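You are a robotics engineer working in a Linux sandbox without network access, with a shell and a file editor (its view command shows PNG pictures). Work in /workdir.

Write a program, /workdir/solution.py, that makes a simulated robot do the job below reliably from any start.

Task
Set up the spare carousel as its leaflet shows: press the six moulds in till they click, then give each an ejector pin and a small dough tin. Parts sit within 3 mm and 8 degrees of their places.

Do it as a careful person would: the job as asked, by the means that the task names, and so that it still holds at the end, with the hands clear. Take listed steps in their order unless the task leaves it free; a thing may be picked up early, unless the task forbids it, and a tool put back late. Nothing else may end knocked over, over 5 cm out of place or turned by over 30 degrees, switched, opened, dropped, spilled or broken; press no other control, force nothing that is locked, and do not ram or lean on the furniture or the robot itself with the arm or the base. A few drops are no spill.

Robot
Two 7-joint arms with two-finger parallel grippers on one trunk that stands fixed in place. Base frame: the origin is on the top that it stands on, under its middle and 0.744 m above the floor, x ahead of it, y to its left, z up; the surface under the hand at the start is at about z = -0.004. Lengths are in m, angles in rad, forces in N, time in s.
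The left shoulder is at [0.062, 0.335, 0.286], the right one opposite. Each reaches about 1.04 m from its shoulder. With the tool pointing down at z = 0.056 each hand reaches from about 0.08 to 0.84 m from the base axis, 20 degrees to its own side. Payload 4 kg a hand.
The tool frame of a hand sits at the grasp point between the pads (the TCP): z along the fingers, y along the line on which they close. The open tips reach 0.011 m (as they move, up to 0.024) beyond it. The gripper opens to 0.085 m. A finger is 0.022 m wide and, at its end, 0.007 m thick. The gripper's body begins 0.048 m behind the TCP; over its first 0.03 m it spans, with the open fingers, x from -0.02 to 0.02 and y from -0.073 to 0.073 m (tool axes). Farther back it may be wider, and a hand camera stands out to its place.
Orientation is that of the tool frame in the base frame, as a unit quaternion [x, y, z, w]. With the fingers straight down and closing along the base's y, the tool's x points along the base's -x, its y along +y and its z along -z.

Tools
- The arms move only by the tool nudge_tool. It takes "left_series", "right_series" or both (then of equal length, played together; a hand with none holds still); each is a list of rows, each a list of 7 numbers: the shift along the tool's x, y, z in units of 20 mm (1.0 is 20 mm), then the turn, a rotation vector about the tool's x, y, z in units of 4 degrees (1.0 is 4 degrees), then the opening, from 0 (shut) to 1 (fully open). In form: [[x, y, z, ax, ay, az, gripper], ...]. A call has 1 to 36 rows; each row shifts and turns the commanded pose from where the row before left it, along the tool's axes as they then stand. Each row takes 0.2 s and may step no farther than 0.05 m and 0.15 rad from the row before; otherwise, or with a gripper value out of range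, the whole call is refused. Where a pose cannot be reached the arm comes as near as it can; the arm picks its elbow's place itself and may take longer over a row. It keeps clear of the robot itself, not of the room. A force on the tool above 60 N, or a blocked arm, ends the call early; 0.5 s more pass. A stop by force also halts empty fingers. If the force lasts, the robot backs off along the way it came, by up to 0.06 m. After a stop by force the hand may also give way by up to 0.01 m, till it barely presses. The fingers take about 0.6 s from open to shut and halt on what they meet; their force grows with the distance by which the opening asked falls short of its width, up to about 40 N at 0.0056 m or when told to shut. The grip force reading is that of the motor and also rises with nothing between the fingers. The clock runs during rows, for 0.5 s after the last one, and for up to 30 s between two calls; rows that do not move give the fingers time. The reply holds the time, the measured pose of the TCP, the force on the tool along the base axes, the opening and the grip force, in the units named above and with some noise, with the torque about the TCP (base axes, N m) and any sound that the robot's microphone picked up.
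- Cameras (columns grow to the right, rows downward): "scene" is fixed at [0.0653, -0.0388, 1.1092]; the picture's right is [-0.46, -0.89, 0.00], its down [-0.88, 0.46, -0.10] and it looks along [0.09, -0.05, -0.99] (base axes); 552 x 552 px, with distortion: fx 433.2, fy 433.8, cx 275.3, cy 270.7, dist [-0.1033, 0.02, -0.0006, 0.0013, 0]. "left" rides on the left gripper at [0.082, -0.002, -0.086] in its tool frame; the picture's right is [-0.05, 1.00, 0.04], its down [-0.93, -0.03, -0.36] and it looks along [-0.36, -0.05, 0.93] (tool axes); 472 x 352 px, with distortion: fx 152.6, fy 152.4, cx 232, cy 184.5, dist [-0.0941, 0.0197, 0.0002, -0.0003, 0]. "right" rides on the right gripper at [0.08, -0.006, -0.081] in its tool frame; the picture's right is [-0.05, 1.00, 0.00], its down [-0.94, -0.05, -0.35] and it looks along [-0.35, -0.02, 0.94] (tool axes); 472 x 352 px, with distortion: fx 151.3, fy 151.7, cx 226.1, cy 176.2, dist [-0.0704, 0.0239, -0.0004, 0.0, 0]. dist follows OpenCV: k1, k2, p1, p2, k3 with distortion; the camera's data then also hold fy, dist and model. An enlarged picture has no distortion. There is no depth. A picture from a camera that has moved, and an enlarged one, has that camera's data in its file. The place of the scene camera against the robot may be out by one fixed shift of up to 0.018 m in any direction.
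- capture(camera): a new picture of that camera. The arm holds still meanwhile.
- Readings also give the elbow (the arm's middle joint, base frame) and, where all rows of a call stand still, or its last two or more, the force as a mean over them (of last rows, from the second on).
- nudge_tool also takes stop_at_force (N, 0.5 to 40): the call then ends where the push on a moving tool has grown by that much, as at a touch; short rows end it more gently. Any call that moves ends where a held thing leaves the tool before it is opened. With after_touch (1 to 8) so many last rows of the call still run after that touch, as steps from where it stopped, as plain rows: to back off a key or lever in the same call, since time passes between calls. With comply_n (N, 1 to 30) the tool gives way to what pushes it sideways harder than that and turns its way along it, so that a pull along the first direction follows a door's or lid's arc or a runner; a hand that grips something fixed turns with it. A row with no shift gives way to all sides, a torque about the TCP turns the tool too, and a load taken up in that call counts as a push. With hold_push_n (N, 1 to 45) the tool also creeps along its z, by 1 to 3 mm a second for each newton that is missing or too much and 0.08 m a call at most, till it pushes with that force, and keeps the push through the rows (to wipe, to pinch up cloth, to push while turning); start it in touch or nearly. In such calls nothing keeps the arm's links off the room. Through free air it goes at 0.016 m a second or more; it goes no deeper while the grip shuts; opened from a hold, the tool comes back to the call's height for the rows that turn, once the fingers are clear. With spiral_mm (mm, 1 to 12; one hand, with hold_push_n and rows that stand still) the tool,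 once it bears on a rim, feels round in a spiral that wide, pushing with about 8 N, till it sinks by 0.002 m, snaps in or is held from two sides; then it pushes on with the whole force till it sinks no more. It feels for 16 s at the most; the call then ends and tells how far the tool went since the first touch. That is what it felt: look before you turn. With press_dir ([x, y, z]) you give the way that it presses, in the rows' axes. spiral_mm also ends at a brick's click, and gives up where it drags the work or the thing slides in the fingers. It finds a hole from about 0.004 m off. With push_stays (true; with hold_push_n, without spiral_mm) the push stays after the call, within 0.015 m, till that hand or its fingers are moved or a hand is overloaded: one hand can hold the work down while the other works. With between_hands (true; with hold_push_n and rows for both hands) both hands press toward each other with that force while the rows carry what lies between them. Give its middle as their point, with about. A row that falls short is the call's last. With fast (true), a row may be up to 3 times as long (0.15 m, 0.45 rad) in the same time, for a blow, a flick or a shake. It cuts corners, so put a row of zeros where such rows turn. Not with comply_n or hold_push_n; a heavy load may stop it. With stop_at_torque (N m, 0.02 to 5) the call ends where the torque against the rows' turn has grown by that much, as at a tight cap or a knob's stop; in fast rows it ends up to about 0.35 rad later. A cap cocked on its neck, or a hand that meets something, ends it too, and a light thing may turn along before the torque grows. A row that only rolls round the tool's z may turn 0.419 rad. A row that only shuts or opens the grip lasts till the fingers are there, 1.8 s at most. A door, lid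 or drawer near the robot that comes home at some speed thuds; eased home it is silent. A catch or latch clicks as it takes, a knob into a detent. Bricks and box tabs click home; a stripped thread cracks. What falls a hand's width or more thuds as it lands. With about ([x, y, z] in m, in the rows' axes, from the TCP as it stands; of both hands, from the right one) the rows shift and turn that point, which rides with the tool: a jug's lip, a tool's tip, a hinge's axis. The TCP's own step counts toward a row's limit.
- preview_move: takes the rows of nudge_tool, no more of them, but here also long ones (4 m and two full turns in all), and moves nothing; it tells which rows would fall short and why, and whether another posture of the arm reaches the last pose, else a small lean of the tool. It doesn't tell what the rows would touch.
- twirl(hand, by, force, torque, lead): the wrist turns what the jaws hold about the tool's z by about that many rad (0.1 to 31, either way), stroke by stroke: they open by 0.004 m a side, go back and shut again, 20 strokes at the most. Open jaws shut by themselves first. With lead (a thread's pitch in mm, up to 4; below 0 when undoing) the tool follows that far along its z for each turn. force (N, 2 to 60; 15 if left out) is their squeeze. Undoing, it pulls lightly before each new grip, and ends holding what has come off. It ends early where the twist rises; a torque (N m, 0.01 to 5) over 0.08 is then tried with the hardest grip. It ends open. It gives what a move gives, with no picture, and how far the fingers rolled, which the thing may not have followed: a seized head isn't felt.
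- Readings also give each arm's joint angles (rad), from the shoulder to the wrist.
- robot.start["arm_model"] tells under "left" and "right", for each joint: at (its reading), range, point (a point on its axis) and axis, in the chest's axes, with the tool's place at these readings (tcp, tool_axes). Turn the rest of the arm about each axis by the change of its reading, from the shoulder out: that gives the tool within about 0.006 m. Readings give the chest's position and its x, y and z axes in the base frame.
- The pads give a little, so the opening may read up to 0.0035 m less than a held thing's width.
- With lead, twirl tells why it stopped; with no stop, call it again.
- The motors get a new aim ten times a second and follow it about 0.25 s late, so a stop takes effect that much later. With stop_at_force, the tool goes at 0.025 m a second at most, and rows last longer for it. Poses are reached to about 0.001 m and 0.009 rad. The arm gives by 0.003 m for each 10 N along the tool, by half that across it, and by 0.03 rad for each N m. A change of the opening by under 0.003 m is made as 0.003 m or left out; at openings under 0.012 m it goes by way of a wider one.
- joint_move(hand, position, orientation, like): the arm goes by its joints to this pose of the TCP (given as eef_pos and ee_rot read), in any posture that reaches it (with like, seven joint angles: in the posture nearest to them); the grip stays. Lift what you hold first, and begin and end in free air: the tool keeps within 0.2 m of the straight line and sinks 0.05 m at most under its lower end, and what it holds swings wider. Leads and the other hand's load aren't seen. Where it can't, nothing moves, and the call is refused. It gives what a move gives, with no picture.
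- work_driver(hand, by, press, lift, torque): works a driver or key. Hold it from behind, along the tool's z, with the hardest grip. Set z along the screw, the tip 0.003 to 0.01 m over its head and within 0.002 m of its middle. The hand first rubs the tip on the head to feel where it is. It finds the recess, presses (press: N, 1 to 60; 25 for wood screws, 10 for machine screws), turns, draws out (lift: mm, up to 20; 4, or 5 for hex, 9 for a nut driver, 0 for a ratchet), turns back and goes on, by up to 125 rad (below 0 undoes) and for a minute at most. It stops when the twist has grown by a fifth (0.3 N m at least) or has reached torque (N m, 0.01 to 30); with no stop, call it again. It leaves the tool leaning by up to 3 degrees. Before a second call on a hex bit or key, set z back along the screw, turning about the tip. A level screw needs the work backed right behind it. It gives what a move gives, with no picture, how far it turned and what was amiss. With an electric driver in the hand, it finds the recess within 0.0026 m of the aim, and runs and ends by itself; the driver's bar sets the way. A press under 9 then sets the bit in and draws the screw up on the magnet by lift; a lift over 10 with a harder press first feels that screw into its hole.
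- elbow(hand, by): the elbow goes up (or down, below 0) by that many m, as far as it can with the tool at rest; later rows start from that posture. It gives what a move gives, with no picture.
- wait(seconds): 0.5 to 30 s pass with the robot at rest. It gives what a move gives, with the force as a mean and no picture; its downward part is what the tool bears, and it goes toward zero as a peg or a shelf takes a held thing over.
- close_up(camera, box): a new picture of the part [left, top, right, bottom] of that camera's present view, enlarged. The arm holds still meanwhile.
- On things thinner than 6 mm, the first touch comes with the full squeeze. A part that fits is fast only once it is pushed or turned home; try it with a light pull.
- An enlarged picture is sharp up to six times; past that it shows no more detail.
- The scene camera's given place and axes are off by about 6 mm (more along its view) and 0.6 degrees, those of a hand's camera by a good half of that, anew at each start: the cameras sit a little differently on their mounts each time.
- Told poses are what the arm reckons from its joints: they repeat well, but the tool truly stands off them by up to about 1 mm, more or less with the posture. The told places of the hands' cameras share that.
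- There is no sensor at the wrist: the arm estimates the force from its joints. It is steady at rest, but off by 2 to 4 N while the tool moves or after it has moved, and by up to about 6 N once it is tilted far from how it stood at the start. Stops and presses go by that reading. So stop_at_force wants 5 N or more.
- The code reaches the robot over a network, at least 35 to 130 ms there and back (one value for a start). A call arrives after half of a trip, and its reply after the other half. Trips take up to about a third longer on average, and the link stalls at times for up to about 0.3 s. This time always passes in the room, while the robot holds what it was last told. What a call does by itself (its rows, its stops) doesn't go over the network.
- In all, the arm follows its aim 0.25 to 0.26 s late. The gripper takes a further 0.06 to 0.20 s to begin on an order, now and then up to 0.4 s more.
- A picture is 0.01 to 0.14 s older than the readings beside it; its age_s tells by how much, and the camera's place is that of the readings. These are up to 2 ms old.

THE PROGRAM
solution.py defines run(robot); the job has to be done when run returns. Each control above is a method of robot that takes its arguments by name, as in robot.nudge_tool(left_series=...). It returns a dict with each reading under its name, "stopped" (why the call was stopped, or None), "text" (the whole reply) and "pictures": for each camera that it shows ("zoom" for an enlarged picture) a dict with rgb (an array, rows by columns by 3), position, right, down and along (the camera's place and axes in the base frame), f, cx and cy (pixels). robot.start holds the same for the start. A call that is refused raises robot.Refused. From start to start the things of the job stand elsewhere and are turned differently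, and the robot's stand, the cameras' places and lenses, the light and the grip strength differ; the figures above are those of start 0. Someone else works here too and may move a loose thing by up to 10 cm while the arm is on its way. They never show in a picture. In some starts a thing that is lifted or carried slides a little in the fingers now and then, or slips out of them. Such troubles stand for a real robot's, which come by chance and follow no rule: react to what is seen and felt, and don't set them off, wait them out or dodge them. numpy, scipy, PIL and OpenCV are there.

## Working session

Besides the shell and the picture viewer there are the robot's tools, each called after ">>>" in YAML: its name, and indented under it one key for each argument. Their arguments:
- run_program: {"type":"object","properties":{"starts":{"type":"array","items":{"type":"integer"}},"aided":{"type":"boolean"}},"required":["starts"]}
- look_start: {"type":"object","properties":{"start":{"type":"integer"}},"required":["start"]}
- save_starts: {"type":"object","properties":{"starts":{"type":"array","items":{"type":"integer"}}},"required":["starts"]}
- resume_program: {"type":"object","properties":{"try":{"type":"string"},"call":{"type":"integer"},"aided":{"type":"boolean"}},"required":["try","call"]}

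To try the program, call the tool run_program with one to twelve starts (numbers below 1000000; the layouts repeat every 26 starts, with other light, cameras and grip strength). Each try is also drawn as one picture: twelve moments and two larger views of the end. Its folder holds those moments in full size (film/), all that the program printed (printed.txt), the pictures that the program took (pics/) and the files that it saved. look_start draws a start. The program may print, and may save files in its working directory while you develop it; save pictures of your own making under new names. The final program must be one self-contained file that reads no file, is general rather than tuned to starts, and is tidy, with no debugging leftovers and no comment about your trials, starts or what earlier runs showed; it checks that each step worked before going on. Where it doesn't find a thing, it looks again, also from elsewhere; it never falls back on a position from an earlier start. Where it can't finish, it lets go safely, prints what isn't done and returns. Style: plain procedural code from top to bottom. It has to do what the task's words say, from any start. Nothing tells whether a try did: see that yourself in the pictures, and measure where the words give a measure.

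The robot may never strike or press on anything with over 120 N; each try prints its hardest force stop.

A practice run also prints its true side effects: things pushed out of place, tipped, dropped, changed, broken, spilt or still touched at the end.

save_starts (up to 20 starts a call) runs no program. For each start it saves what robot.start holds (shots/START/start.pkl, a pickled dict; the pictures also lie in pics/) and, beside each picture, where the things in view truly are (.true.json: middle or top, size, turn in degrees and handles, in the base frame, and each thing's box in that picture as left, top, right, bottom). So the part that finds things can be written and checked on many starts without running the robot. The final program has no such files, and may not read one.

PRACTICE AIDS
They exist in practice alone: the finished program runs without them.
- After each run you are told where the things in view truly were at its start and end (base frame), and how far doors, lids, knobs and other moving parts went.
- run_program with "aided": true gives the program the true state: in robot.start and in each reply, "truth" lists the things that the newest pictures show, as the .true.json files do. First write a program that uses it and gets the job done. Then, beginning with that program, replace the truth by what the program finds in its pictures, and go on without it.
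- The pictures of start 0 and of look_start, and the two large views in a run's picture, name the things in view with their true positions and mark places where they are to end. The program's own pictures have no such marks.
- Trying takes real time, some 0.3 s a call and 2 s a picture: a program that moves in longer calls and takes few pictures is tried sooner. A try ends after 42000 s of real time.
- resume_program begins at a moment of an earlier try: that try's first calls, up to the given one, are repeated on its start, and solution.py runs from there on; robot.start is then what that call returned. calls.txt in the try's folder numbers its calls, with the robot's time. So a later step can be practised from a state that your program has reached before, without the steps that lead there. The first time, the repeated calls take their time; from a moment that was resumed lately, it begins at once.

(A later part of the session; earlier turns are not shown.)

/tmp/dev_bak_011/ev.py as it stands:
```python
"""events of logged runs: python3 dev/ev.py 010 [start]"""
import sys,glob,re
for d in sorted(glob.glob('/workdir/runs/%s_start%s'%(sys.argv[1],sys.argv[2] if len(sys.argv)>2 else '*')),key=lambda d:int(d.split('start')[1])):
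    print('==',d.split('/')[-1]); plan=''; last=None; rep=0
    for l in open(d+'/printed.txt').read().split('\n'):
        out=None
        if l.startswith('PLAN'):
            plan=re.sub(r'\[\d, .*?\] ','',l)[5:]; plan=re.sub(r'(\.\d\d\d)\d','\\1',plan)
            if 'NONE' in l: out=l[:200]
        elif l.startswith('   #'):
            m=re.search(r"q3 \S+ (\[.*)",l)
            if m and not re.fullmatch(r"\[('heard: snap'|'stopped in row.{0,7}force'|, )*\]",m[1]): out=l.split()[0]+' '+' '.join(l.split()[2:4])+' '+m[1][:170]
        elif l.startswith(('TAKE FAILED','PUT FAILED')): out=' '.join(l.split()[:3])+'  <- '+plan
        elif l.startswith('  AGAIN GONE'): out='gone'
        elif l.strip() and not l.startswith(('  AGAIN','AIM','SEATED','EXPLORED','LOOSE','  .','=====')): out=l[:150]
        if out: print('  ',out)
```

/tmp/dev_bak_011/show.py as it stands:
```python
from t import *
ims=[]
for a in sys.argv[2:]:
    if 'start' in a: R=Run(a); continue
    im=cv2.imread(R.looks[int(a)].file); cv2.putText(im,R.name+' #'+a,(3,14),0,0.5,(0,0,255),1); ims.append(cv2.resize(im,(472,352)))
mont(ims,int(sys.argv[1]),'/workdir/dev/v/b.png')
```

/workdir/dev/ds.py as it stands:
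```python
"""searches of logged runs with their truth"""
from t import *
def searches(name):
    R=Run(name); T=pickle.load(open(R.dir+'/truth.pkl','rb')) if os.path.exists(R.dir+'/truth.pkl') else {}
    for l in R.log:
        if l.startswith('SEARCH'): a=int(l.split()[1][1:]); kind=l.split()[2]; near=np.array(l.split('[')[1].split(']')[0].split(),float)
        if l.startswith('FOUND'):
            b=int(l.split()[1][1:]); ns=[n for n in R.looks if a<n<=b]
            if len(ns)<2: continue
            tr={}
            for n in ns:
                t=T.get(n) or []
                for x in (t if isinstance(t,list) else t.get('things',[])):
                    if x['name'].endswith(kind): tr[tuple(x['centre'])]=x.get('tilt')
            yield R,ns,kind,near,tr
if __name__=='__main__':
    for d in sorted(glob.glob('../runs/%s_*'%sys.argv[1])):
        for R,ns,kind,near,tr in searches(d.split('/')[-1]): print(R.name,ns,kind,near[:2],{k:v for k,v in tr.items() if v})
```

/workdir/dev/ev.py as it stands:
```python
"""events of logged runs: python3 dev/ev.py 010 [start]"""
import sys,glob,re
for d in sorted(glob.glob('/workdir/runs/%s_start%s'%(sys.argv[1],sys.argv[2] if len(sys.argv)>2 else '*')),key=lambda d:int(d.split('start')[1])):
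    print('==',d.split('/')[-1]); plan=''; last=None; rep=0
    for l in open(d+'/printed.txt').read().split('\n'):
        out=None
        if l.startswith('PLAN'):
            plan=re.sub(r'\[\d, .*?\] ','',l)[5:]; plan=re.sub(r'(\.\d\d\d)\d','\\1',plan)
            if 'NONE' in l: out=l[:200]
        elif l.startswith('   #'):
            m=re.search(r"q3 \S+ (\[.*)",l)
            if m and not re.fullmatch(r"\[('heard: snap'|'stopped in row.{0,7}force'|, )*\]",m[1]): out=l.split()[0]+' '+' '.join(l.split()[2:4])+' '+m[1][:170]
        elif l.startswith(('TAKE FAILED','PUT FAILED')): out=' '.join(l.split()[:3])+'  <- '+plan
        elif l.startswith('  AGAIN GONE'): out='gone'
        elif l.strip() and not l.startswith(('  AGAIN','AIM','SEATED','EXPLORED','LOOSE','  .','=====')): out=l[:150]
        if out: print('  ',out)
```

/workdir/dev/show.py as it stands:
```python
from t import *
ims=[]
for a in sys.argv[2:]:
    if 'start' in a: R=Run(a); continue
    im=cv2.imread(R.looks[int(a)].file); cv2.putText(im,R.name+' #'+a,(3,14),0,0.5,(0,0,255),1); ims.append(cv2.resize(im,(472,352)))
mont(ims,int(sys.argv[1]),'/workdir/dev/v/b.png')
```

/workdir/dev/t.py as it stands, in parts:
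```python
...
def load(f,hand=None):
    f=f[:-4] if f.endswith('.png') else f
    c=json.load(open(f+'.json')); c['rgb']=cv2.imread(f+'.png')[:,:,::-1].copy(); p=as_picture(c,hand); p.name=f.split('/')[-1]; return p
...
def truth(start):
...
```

```bash
cd /workdir; python3 dev/ev.py 013 | grep -v '^ *File\|\^\^\|^       ' | cut -c1-170 | sed 's/; the commanded pose.*//'
```

```text
== 013_start3
   HOME PRESS #113 True
   HOME PRESS #173 True
   HOME PRESS #257 True
   Not done: 6 of the six seats lack their tin.
   END #373
== 013_start10
   #161 l nudge ['stopped in row 7 (left hand): the held thing left the tool
   TAKE FAILED #161  <- #149 mould left [ 0.028 -0.131  0.030]  seat 2 tilt -0 lean -0 cost 0.01 2.2s
   SEARCH #161 mould [ 0.0295 -0.1298  0.1352]
     TUMBLED 56.9s 0.49 [  93. -105.   -8.] [-0.03  0.08 -1.  ] 0.49 [  91. -107.  -12.] [-0.09 -0.05 -0.99]
   FOUND #168 mould 65,139(0.65) 296,169(0.52) 296,37(0.53) 191,124(0.59) 89,-109(0.27)
   #179 l jm ['stopped (left hand): the held thing left the tool
   TRAVEL FAILED #179 left [ 0.2866 -0.0844  0.1348]
   PUT FAILED #179  <- #168 mould left [0.296  0.037 0.030]  seat 1 tilt -0 lean -0 cost 0.00 2.1s
   SEARCH #179 mould [ 0.2918 -0.0574  0.1353]
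     TUMBLED 59.3s 0.24 [200. -34.  31.] [-0.12  0.96  0.24] 0.24 [200. -34.  32.] [-0.12  0.96  0.24]
   FOUND #186 mould 65,139(0.65) 296,169(0.52) 191,124(0.59) 89,-109(0.27) 291,-40(0.39)
   HOME PRESS #228 True
   HOME PRESS #270 True
   gone
   TAKE FAILED #305  <- #301 mould right [ 0.291  -0.040  0.030]  seat 4 tilt -0 lean -0 cost 0.03 0.8s
   SEARCH #305 mould [ 0.2916 -0.04    0.1356]
     TUMBLED 60.8s 0.23 [200. -68.  30.] [ 0.12 -0.98  0.16] 0.23 [402. -39.  28.] [ 0.14 -0.99  0.04]
   FOUND #312 mould 89,-109(0.27) 302,-42(0.39)
   gone
   TAKE FAILED #317  <- #312 mould right [ 0.302 -0.042  0.030]  seat 4 tilt -0 lean -0 cost 0.05 0.8s
   SEARCH #317 mould [ 0.3022 -0.0426  0.1348]
     TUMBLED 50.3s 0.26 [478. -22.  12.] [0.87 0.06 0.5 ] 0.25 [205. -66.  37.] [ 0.12 -0.98  0.14]
   FOUND #324 mould 89,-109(0.27) 301,-42(0.39)
   gone
   TAKE FAILED #329  <- #324 mould right [ 0.301 -0.042  0.030]  seat 4 tilt -0 lean -0 cost 0.12 1.1s
   SEARCH #329 mould [ 0.3017 -0.0425  0.1348]
     TUMBLED 53.9s 0.28 [478. -21.  14.] [0.84 0.05 0.54] 0.26 [208. -65.  42.] [ 0.12 -0.98  0.14]
   FOUND #336 mould 89,-109(0.27) 290,-43(0.39)
   gone
   TAKE FAILED #341  <- #336 mould right [ 0.290 -0.043  0.030]  seat 4 tilt -0 lean -0 cost 0.35 0.9s
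   SEARCH #341 mould [ 0.2895 -0.0435  0.1342]
     TUMBLED 58.3s 0.25 [206. -66.  40.] [ 0.13 -0.98  0.15] 0.25 [205. -66.  39.] [ 0.13 -0.98  0.14]
   FOUND #348 mould 89,-109(0.27) 297,-37(0.40)
   gone
   TAKE FAILED #357  <- #348 mould left [ 0.297 -0.037  0.030]  seat 3 tilt -0 lean -0 cost 0.42 0.8s
   SEARCH #357 mould [ 0.2972 -0.0374  0.1341]
     TUMBLED 60.2s 0.60 [297. -40.  50.] [0. 0. 1.] 0.59 [297. -40.  51.] [-0. -0.  1.]
   FOUND #364 mould 89,-109(0.27)
   gone
   TAKE FAILED #368  <- #364 mould left [ 0.089 -0.109  0.031] [0.05 0.04 1.  ] seat 3 tilt -3 lean 0 cost 0.15 0.6s
   SEARCH #368 mould [ 0.0901 -0.1092  0.1367]
     TUMBLED 51.8s 0.51 [  90. -104.   -9.] [-0.07  0.09 -0.99] 0.51 [  92. -104.   -8.] [-0.02  0.1  -0.99]
   FOUND #375 mould 93,-106(0.49 ax[ 0.02 -0.02 -1.  ])
   gone
   TAKE FAILED #389  <- #375 mould right [ 0.093  -0.106 -0.004 ] [ 0.02 -0.02 -1.  ] seat None tilt -19 lean 160 cost 16.55 0.8s
   SEARCH #389 mould [ 0.096  -0.1065  0.1233]
     TUMBLED 44.6s 0.30 [ -7. -13.  -7.] [0.02 0.86 0.52] 0.26 [-7. -2. 47.] [0.01 0.95 0.3 ]
   FOUND #401 mould 96,-57(0.38)
   gone
   TAKE FAILED #405  <- #401 mould left [ 0.096 -0.057  0.030]  seat 3 tilt -12 lean -12 cost 0.35 0.7s
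   SEARCH #405 mould [ 0.097  -0.0609  0.1355]
     TUMBLED 57.3s 0.52 [ 97. -55.  -8.] [ 0.06 -0.02 -1.  ] 0.52 [ 97. -55.  -8.] [ 0.06 -0.02 -1.  ]
   FOUND #412 mould 97,-55(0.52 ax[ 0.06 -0.02 -1.  ])
   REST #422 [0.552  0.1566 0.0385] tilt 40 axis [ 0.74 -0.43 -0.52]
   SEARCH #428 mould [0.5526 0.1561 0.1288]
   Traceback (most recent call last):
   cv2.error: OpenCV(4.12.0) /io/opencv/modules/imgproc/src/smooth.dispatch.cpp:293: error: (-215:Assertion failed) ksize.width > 0 && ksize.width % 2 ==
   CRASH
   END #437
== 013_start12
   HOME PRESS #160 True
   #171 l jm ['heard: thud', 'stopped (left hand): the held thing left the tool
   TRAVEL FAILED #171 left [ 0.2189 -0.2722  0.1254]
   PUT FAILED #171  <- #160 mould left [0.370 0.080 0.028]  seat 3 tilt -0 lean -0 cost 0.00 2.1s
   SEARCH #171 mould [ 0.2323 -0.0994  0.1482]
   FOUND #178 mould 141,96(0.51) 579,57(0.57) 302,29(0.57) 251,-87(0.52) 223,-26(0.56)
   gone
   TAKE FAILED #185  <- #178 mould left [ 0.223 -0.026  0.028]  seat 3 tilt -0 lean -0 cost 0.00 3.5s
   SEARCH #185 mould [ 0.2222 -0.026   0.1241]
   FOUND #192 mould 579,57(0.57) 165,-75(0.55) 251,-87(0.56) 142,96(0.58) 302,29(0.62)
   HOME PRESS #236 True
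   HOME PRESS #299 True
   #309 l nudge ['stopped in row 6 (left hand): the held thing left the tool
   TAKE FAILED #309  <- #299 mould left [0.579 0.057 0.028]  seat 4 tilt 12 lean 12 cost 0.22 0.9s
   SEARCH #309 mould [0.5768 0.0611 0.1089]
     TUMBLED 57.6s 0.56 [616. 127.  -5.] [-0.01 -0.   -1.  ] 0.55 [616. 127.  -4.] [ 0.01 -0.01 -1.  ]
   FOUND #317 mould 142,96(0.58) 615,127(0.56 ax[-0.01 -0.   -1.  ])
   gone
   TAKE FAILED #325  <- #317 mould left [ 0.615  0.127 -0.003] [-0.01 -0.   -1.  ] seat None tilt -30 lean 150 cost 24.10 1.1s
   SEARCH #325 mould [0.613  0.1189 0.114 ]
   Traceback (most recent call last):
   cv2.error: OpenCV(4.12.0) /io/opencv/modules/imgproc/src/smooth.dispatch.cpp:293: error: (-215:Assertion failed) ksize.width > 0 && ksize.width % 2 ==
   CRASH
   END #334
== 013_start13
   HOME PRESS #161 True
   HOME PRESS #200 True
   HOME PRESS #271 True
   HOME PRESS #316 True
   Not done: 6 of the six seats lack their tin.
   END #467
== 013_start20
   #125 l nudge ['stopped in row 7 (left hand): the held thing left the tool
   TAKE FAILED #125  <- #115 mould left [0.339 0.190 0.032]  seat 5 tilt -0 lean -0 cost 0.00 7.6s
   SEARCH #125 mould [0.3381 0.1904 0.1244]
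   FOUND #132 mould 137,76(0.56) 468,304(0.60) 509,178(0.62) 319,170(0.60) 296,309(0.60) 372,292(0.62)
   HOME PRESS #217 True
   gone
   TAKE FAILED #224  <- #217 mould left [0.509 0.178 0.032]  seat 3 tilt -0 lean -0 cost 0.00 1.1s
   SEARCH #224 mould [0.5101 0.1787 0.1386]
   FOUND #231 mould 137,76(0.56) 296,309(0.60) 418,218(0.60)
   HOME PRESS #268 True
   Not done: 6 of the six seats lack their tin.
   END #441
```

```bash
cd /workdir; sed -n '/^PLAN #375/,/^SEARCH #389/p;/^PLAN #412/,/^SEARCH #428/p' runs/013_start10/printed.txt | cut -c1-190; sed -n '/^PLAN #317/,/^SEARCH #325/p' runs/013_start12/printed.txt | cut -c1-190; grep EXPLORED runs/013_start1[02]/printed.txt | cut -c1-100; cd dev; python3 ds.py 013 | cut -c1-150
```

```text
PLAN #375 mould [1, 1, 1, 0, 0, 1] right [ 0.093  -0.1068 -0.004 ] [ 0.02 -0.02 -1.  ] seat None tilt -19 lean 160 cost 16.55 0.8s
   #376 923 l jm [0.348  0.0365 0.2782] q [ 0.79  0.27 -0.01  1.63  0.    1.23 -1.24] -> [0.3484 0.0369 0.2786] F[0.8, -1.6, -1.5] op 85.0/0 q3 0.01 
   #377 926 l jm [0.4367 0.3166 0.3126] q [ 0.03  0.17 -0.    1.65  0.    1.32 -0.83] -> [0.4365 0.3169 0.3123] F[0.7, -2.2, -2.1] op 85.0/0 q3 0.04 
   #378 929 l jm [0.3146 0.555  0.3433] q [-0.73  0.07 -0.    1.67  0.    1.4  -0.41] -> [0.314  0.5549 0.3437] F[0.7, -1.6, -0.3] op 85.0/0 q3 0.09 
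   #379 931 l jm [0.0863 0.6289 0.37  ] q [-1.48 -0.03 -0.    1.69 -0.    1.48  0.  ] -> [0.0862 0.6286 0.3702] F[0.6, -0.9, -1.3] op 85.0/0 q3 0.13 
   #380 932 l jm [0.0863 0.6289 0.37  ] q [-1.48 -0.03 -0.    1.69 -0.    1.48  0.  ] -> [0.0867 0.6288 0.3701] F[0.6, -0.9, -1.3] op 85.0/0 q3 0.13 
   #381 933 r nudge n2 d[0. 0. 0.] g74.1  -> [ 0.0866 -0.6287  0.3699] F[-1.3, 1.6, -0.1] op 74.1/0 q3 0.12 
   #382 936 r jm [ 0.3184 -0.4856  0.2773] q [-0.56  0.09  0.08  1.87 -0.09  1.27 -0.19] -> [ 0.3181 -0.4857  0.2774] F[-0.4, 0.6, 1.0] op 74.1/0 q3 -0.04 
   #383 939 r jm [ 0.3198 -0.2222  0.1929] q [ 0.25  0.22  0.04  2.05 -0.19  1.06 -0.37] -> [ 0.3195 -0.2224  0.193 ] F[-1.0, -0.9, -0.2] op 74.1/0 q3 0.04 
   #384 942 r jm [ 0.1162 -0.096   0.1231] q [ 1.06  0.35  0.    2.23 -0.28  0.84 -0.56] -> [ 0.1158 -0.0957  0.1228] F[-0.4, 0.7, 0.2] op 74.1/0 q3 -0.02 
   #385 look
  AGAIN d [-0.6823 -0.5776 -0.    ] [-0. -0. -1.] 0.46
   #386 946 r nudge n6 d[-5.5  3.4 50.2] g74.1  -> [ 0.0971 -0.1066  0.0775] F[0.6, 0.0, -1.1] op 74.1/0 q3 -0.07 
   #387 948 r nudge n5 d[ 5.5 -0.8 17.4] g74.1 {'stop_at_force': 6} -> [ 0.0962 -0.1051  0.0589] F[-1.6, -1.3, -0.3] op 74.1/0 q3 -0.09 
   #388 look
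  AGAIN GONE
   #389 950 r nudge n5 d[-20.8   0.8 -60.3] g74.1  -> [ 0.096  -0.1065  0.1233] F[-0.3, -0.8, -0.3] op 74.1/0 q3 -0.05 
TAKE FAILED #389 mould  | pin 445,188(0.54) 471,131(0.56) 123,-109(0.57) 209,12(0.55) 154,-247(0.67) 164,-171(0.72) | tin 385,-340(0.65) 405,-416(0.72) 279,-363(0.69) 284,-464(0.73) 180,-391
SEARCH #389 mould [ 0.096  -0.1065  0.1233]
PLAN #412 mould [1, 1, 1, 0, 0, 1] left [ 0.0974 -0.0551 -0.0081] [ 0.06 -0.02 -1.  ] seat None tilt -17 lean 160 cost 16.83 0.9s
   #413 1069 l nudge n2 d[0. 0. 0.] g74.1  -> [ 0.0721 -0.0636  0.24  ] F[0.5, -0.3, -1.4] op 74.1/0 q3 -0.01 
   #414 1074 l jm [ 0.1047 -0.076   0.1195] q [ 1.4   0.66  0.    1.61 -0.09  1.16 -0.34] -> [ 0.1043 -0.0762  0.1192] F[1.6, 1.0, -0.3] op 74.1/0 q3 -0.04 
   #415 look
  AGAIN d [-2.6324  3.2012  0.    ] [-0. -0. -1.] 0.54
   #416 1077 l nudge n6 d[-7.  -3.9 50.5] g74.1  -> [ 0.0979 -0.0542  0.0737] F[-0.1, -1.5, -1.9] op 74.1/0 q3 -0.06 
   #417 1078 l nudge n5 d[ 5.8  1.3 17.5] g74.1 {'stop_at_force': 6} -> [ 0.096  -0.0559  0.0548] F[-0.5, -0.6, -1.8] op 74.1/0 q3 -0.06 
   #418 look
  AGAIN d [-0.5748 -0.105   0.    ] [ 0.01 -0.02 -1.  ] 0.28
   #419 1080 l nudge n2 d[ 4.2 -0.6 16. ] g74.1  -> [ 0.0961 -0.0548  0.0386] F[0.3, -0.4, -0.7] op 74.1/0 q3 -0.05 
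   #420 1082 l nudge n5 d[ 5.6 -0.1 17.5] g74.1 {'stop_at_force': 6} -> [ 0.0962 -0.0551  0.0202] F[0.5, -0.6, -0.1] op 74.1/0 q3 -0.05 
   #421 1083 l nudge n2 d[0. 0. 0.] g47.1  -> [ 0.0964 -0.0552  0.0203] F[0.6, -0.8, 0.2] op 57.7/46 q3 -0.05 
   #422 1085 l nudge n7 d[-30.1   0.4 -93.7] g47.1  -> [ 0.0962 -0.0548  0.1188] F[0.5, -1.3, -1.8] op 57.7/46 q3 -0.05 
REST #422 [0.552  0.1566 0.0385] tilt 40 axis [ 0.74 -0.43 -0.52]
   #423 1089 l jm [0.3885 0.039  0.1056] q [ 0.77  0.46 -0.03  2.08  0.29  0.37 -0.35] -> [0.3883 0.0394 0.1055] F[0.4, -2.3, -0.9] op 57.7/47 q3 -0.01 
   #424 1092 l jm [0.472  0.1848 0.1605] q [ 0.19  0.3   0.    2.45  0.67 -0.35 -0.38] -> [0.4722 0.1852 0.1605] F[0.7, 0.9, -0.6] op 57.7/47 q3 -0.02 
   #425 1093 l jm [0.552  0.1566 0.1305] q [ 0.23  0.5   0.    2.23  0.63 -0.32 -0.38] -> [0.552  0.1563 0.1302] F[0.9, 0.6, -1.1] op 57.7/46 q3 -0.02 
   #426 1098 l nudge n24 d[-60.4  -0.2  71.7] g47.1 {'stop_at_force': 5} -> [0.5522 0.156  0.0367] F[1.8, -1.6, -0.3] op 57.7/46 q3 0.15 
   #427 1100 l nudge n2 d[0. 0. 0.] g74.1  -> [0.552  0.156  0.0366] F[2.0, -1.7, 0.1] op 74.1/0 q3 0.15 
   #428 1102 l nudge n5 d[ 59.3   0.4 -70.3] g74.1  -> [0.5526 0.1561 0.1288] F[2.6, -2.1, -1.1] op 74.1/0 q3 -0.00 
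SEARCH #428 mould [0.5526 0.1561 0.1288]
PLAN #317 mould [1, 1, 1, 1, 0, 0] left [ 0.6157  0.1275 -0.0032] [-0.01 -0.   -1.  ] seat None tilt -30 lean 150 cost 24.10 1.1s
   #318 544 l nudge n2 d[0. 0. 0.] g68.0  -> [0.5625 0.0403 0.2401] F[-1.0, 0.8, 1.4] op 68.1/0 q3 0.02 
   #319 553 l jm [0.5654 0.1003 0.2204] q [0.68 0.8  0.   1.06 0.47 1.53 1.06] -> [0.5653 0.1006 0.22  ] F[0.3, 1.5, 1.4] op 68.1/0 q3 -0.02 
   #320 554 l jm [0.6052 0.0822 0.1204] q [0.66 1.01 0.   0.96 0.48 1.43 1.03] -> [0.6051 0.0826 0.1197] F[0.6, -0.2, 2.9] op 68.1/0 q3 -0.01 
   #321 look
  AGAIN d [-0.6043 -0.8341  0.    ] [ 0.01 -0.   -1.  ] 0.44
   #322 557 l nudge n6 d[-12.3   1.2  55. ] g68.0  -> [0.6136 0.1192 0.078 ] F[1.0, -0.6, 1.8] op 68.1/0 q3 -0.00 
   #323 559 l nudge n5 d[ 8.4  0.7 15.7] g68.0 {'stop_at_force': 6} -> [0.6135 0.1201 0.0607] F[-0.4, 0.2, 3.0] op 68.1/0 q3 0.00 
   #324 look
  AGAIN GONE
   #325 561 l nudge n4 d[-26.   -0.3 -46. ] g68.0  -> [0.613  0.1189 0.114 ] F[-0.6, 0.5, 0.1] op 68.1/0 q3 -0.01 
TAKE FAILED #325 mould 142,96(0.58) | pin 153,-247(0.65) 386,-175(0.50) 91,-103(0.38) 156,-155(0.60) 162,-198(0.65) 501,46(0.60) | tin 258,-548(0.71) 241,-632(0.66) 203,-512(0.62) 154,-613(0
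SEARCH #325 mould [0.613  0.1189 0.114 ]
runs/013_start10/printed.txt:EXPLORED True [ 0.3179 -0.2068  0.0429] scale 1.0702 {'right': array([-
runs/013_start12/printed.txt:EXPLORED True [ 0.2974 -0.2773  0.0395] scale 0.9604 {'right': array([ 
013_start10 [164, 166, 168] mould [ 0.0295 -0.1298] {}
013_start10 [182, 184, 186] mould [ 0.2918 -0.0574] {}
013_start10 [308, 310, 312] mould [ 0.2916 -0.04  ] {}
013_start10 [320, 322, 324] mould [ 0.3022 -0.0426] {}
013_start10 [332, 334, 336] mould [ 0.3017 -0.0425] {}
013_start10 [344, 346, 348] mould [ 0.2895 -0.0435] {}
013_start10 [360, 362, 364] mould [ 0.2972 -0.0374] {}
013_start10 [371, 373, 375] mould [ 0.0901 -0.1092] {}
013_start10 [397, 399, 401] mould [ 0.096  -0.1065] {}
013_start10 [408, 410, 412] mould [ 0.097  -0.0609] {}
013_start12 [174, 176, 178] mould [ 0.2323 -0.0994] {}
013_start12 [188, 190, 192] mould [ 0.2222 -0.026 ] {}
013_start12 [312, 314, 317] mould [0.5768 0.0611] {}
013_start20 [128, 130, 132] mould [0.3381 0.1904] {}
013_start20 [227, 229, 231] mould [0.5101 0.1787] {}
```

```bash
cd /workdir/dev; python3 show.py 4 013_start10 166 385 388 415 418 182 304 373 013_start12 314 321 324; python3 -c "
import pickle
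T=pickle.load(open('../runs/013_start10/truth.pkl','rb'))
for n in (166,182,385,388,397,415,max(T)): print(n,[(x['name'][-3:],x['centre'],x.get('tilt'),x.get('foot_top_z')) for x in (T[n]['things'] if isinstance(T[n],dict) else T[n]) if x['name'][-3:] in('uld','pin')])"
```

```text
166 [('pin', [0.143, -0.111, 0.004], 75, [-0.014, 0.022]), ('pin', [0.209, 0.012, 0.015], 0, [-0.004, 0.035]), ('pin', [0.155, -0.248, 0.015], 0, [-0.004, 0.035]), ('pin', [0.446, 0.188, 0.015], 0, [-0.004, 0.035]), ('pin', [0.164, -0.172, 0.015], 0, [-0.004, 0.035]), ('pin', [0.472, 0.131, 0.015], 0, [-0.004, 0.035]), ('uld', [0.192, 0.125, 0.013], 0, [-0.004, 0.031]), ('uld', [0.066, 0.138, 0.013], 0, [-0.004, 0.031]), ('uld', [0.297, 0.038, 0.013], 0, [-0.004, 0.031]), ('uld', [0.297, 0.169, 0.013], 0, [-0.004, 0.031])]
182 [('pin', [0.143, -0.111, 0.004], 75, [-0.014, 0.022]), ('pin', [0.209, 0.012, 0.015], 0, [-0.004, 0.035]), ('pin', [0.155, -0.248, 0.015], 0, [-0.004, 0.035]), ('pin', [0.446, 0.188, 0.015], 0, [-0.004, 0.035]), ('pin', [0.164, -0.172, 0.015], 0, [-0.004, 0.035]), ('pin', [0.472, 0.131, 0.015], 0, [-0.004, 0.035]), ('uld', [0.192, 0.125, 0.013], 0, [-0.004, 0.031]), ('uld', [0.066, 0.138, 0.013], 0, [-0.004, 0.031]), ('uld', [0.297, -0.041, 0.034], 0, [0.016, 0.052]), ('uld', [0.297, 0.169, 0.013], 0, [-0.004, 0.031])]
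385 [('pin', [0.143, -0.111, 0.004], 75, [-0.014, 0.022]), ('pin', [0.209, 0.012, 0.015], 0, [-0.004, 0.035]), ('pin', [0.155, -0.248, 0.015], 0, [-0.004, 0.035]), ('pin', [0.446, 0.188, 0.015], 0, [-0.004, 0.035]), ('pin', [0.164, -0.172, 0.015], 0, [-0.004, 0.035]), ('pin', [0.472, 0.131, 0.015], 0, [-0.004, 0.035]), ('uld', [0.388, -0.153, 0.053], 0, [0.035, 0.07]), ('uld', [0.307, -0.119, 0.053], 0, [0.035, 0.07]), ('uld', [0.297, -0.041, 0.034], 0, [0.016, 0.052]), ('uld', [0.237, -0.173, 0.053], 0, [0.035, 0.07])]
388 [('pin', [0.143, -0.111, 0.004], 75, [-0.014, 0.022]), ('pin', [0.209, 0.012, 0.015], 0, [-0.004, 0.035]), ('pin', [0.155, -0.248, 0.015], 0, [-0.004, 0.035]), ('pin', [0.446, 0.188, 0.015], 0, [-0.004, 0.035]), ('pin', [0.164, -0.172, 0.015], 0, [-0.004, 0.035]), ('pin', [0.472, 0.131, 0.015], 0, [-0.004, 0.035]), ('uld', [0.388, -0.153, 0.053], 0, [0.035, 0.07]), ('uld', [0.307, -0.119, 0.053], 0, [0.035, 0.07]), ('uld', [0.297, -0.041, 0.034], 0, [0.016, 0.052]), ('uld', [0.237, -0.173, 0.053], 0, [0.035, 0.07])]
397 [('pin', [0.143, -0.111, 0.004], 75, [-0.014, 0.022]), ('pin', [0.209, 0.012, 0.015], 0, [-0.004, 0.035]), ('pin', [0.155, -0.248, 0.015], 0, [-0.004, 0.035]), ('pin', [0.446, 0.188, 0.015], 0, [-0.004, 0.035]), ('pin', [0.164, -0.172, 0.015], 0, [-0.004, 0.035]), ('pin', [0.472, 0.131, 0.015], 0, [-0.004, 0.035]), ('uld', [0.388, -0.153, 0.053], 0, [0.035, 0.07]), ('uld', [0.307, -0.119, 0.053], 0, [0.035, 0.07]), ('uld', [0.297, -0.041, 0.034], 0, [0.016, 0.052]), ('uld', [0.237, -0.173, 0.053], 0, [0.035, 0.07])]
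415 [('pin', [0.143, -0.111, 0.004], 75, [-0.014, 0.022]), ('pin', [0.209, 0.012, 0.015], 0, [-0.004, 0.035]), ('pin', [0.155, -0.248, 0.015], 0, [-0.004, 0.035]), ('pin', [0.446, 0.188, 0.015], 0, [-0.004, 0.035]), ('pin', [0.164, -0.172, 0.015], 0, [-0.004, 0.035]), ('pin', [0.472, 0.131, 0.015], 0, [-0.004, 0.035]), ('uld', [0.388, -0.153, 0.053], 0, [0.035, 0.07]), ('uld', [0.307, -0.119, 0.053], 0, [0.035, 0.07]), ('uld', [0.297, -0.041, 0.034], 0, [0.016, 0.052]), ('uld', [0.237, -0.173, 0.053], 0, [0.035, 0.07])]
437 [('pin', [0.143, -0.111, 0.004], 75, [-0.014, 0.022]), ('pin', [0.209, 0.012, 0.015], 0, [-0.004, 0.035]), ('pin', [0.155, -0.248, 0.015], 0, [-0.004, 0.035]), ('pin', [0.446, 0.188, 0.015], 0, [-0.004, 0.035]), ('pin', [0.164, -0.172, 0.015], 0, [-0.004, 0.035]), ('pin', [0.463, 0.114, 0.004], 75, [-0.017, 0.025]), ('uld', [0.388, -0.153, 0.053], 0, [0.035, 0.07]), ('uld', [0.307, -0.119, 0.053], 0, [0.035, 0.07]), ('uld', [0.297, -0.041, 0.034], 0, [0.016, 0.052]), ('uld', [0.237, -0.173, 0.053], 0, [0.035, 0.07])]
```

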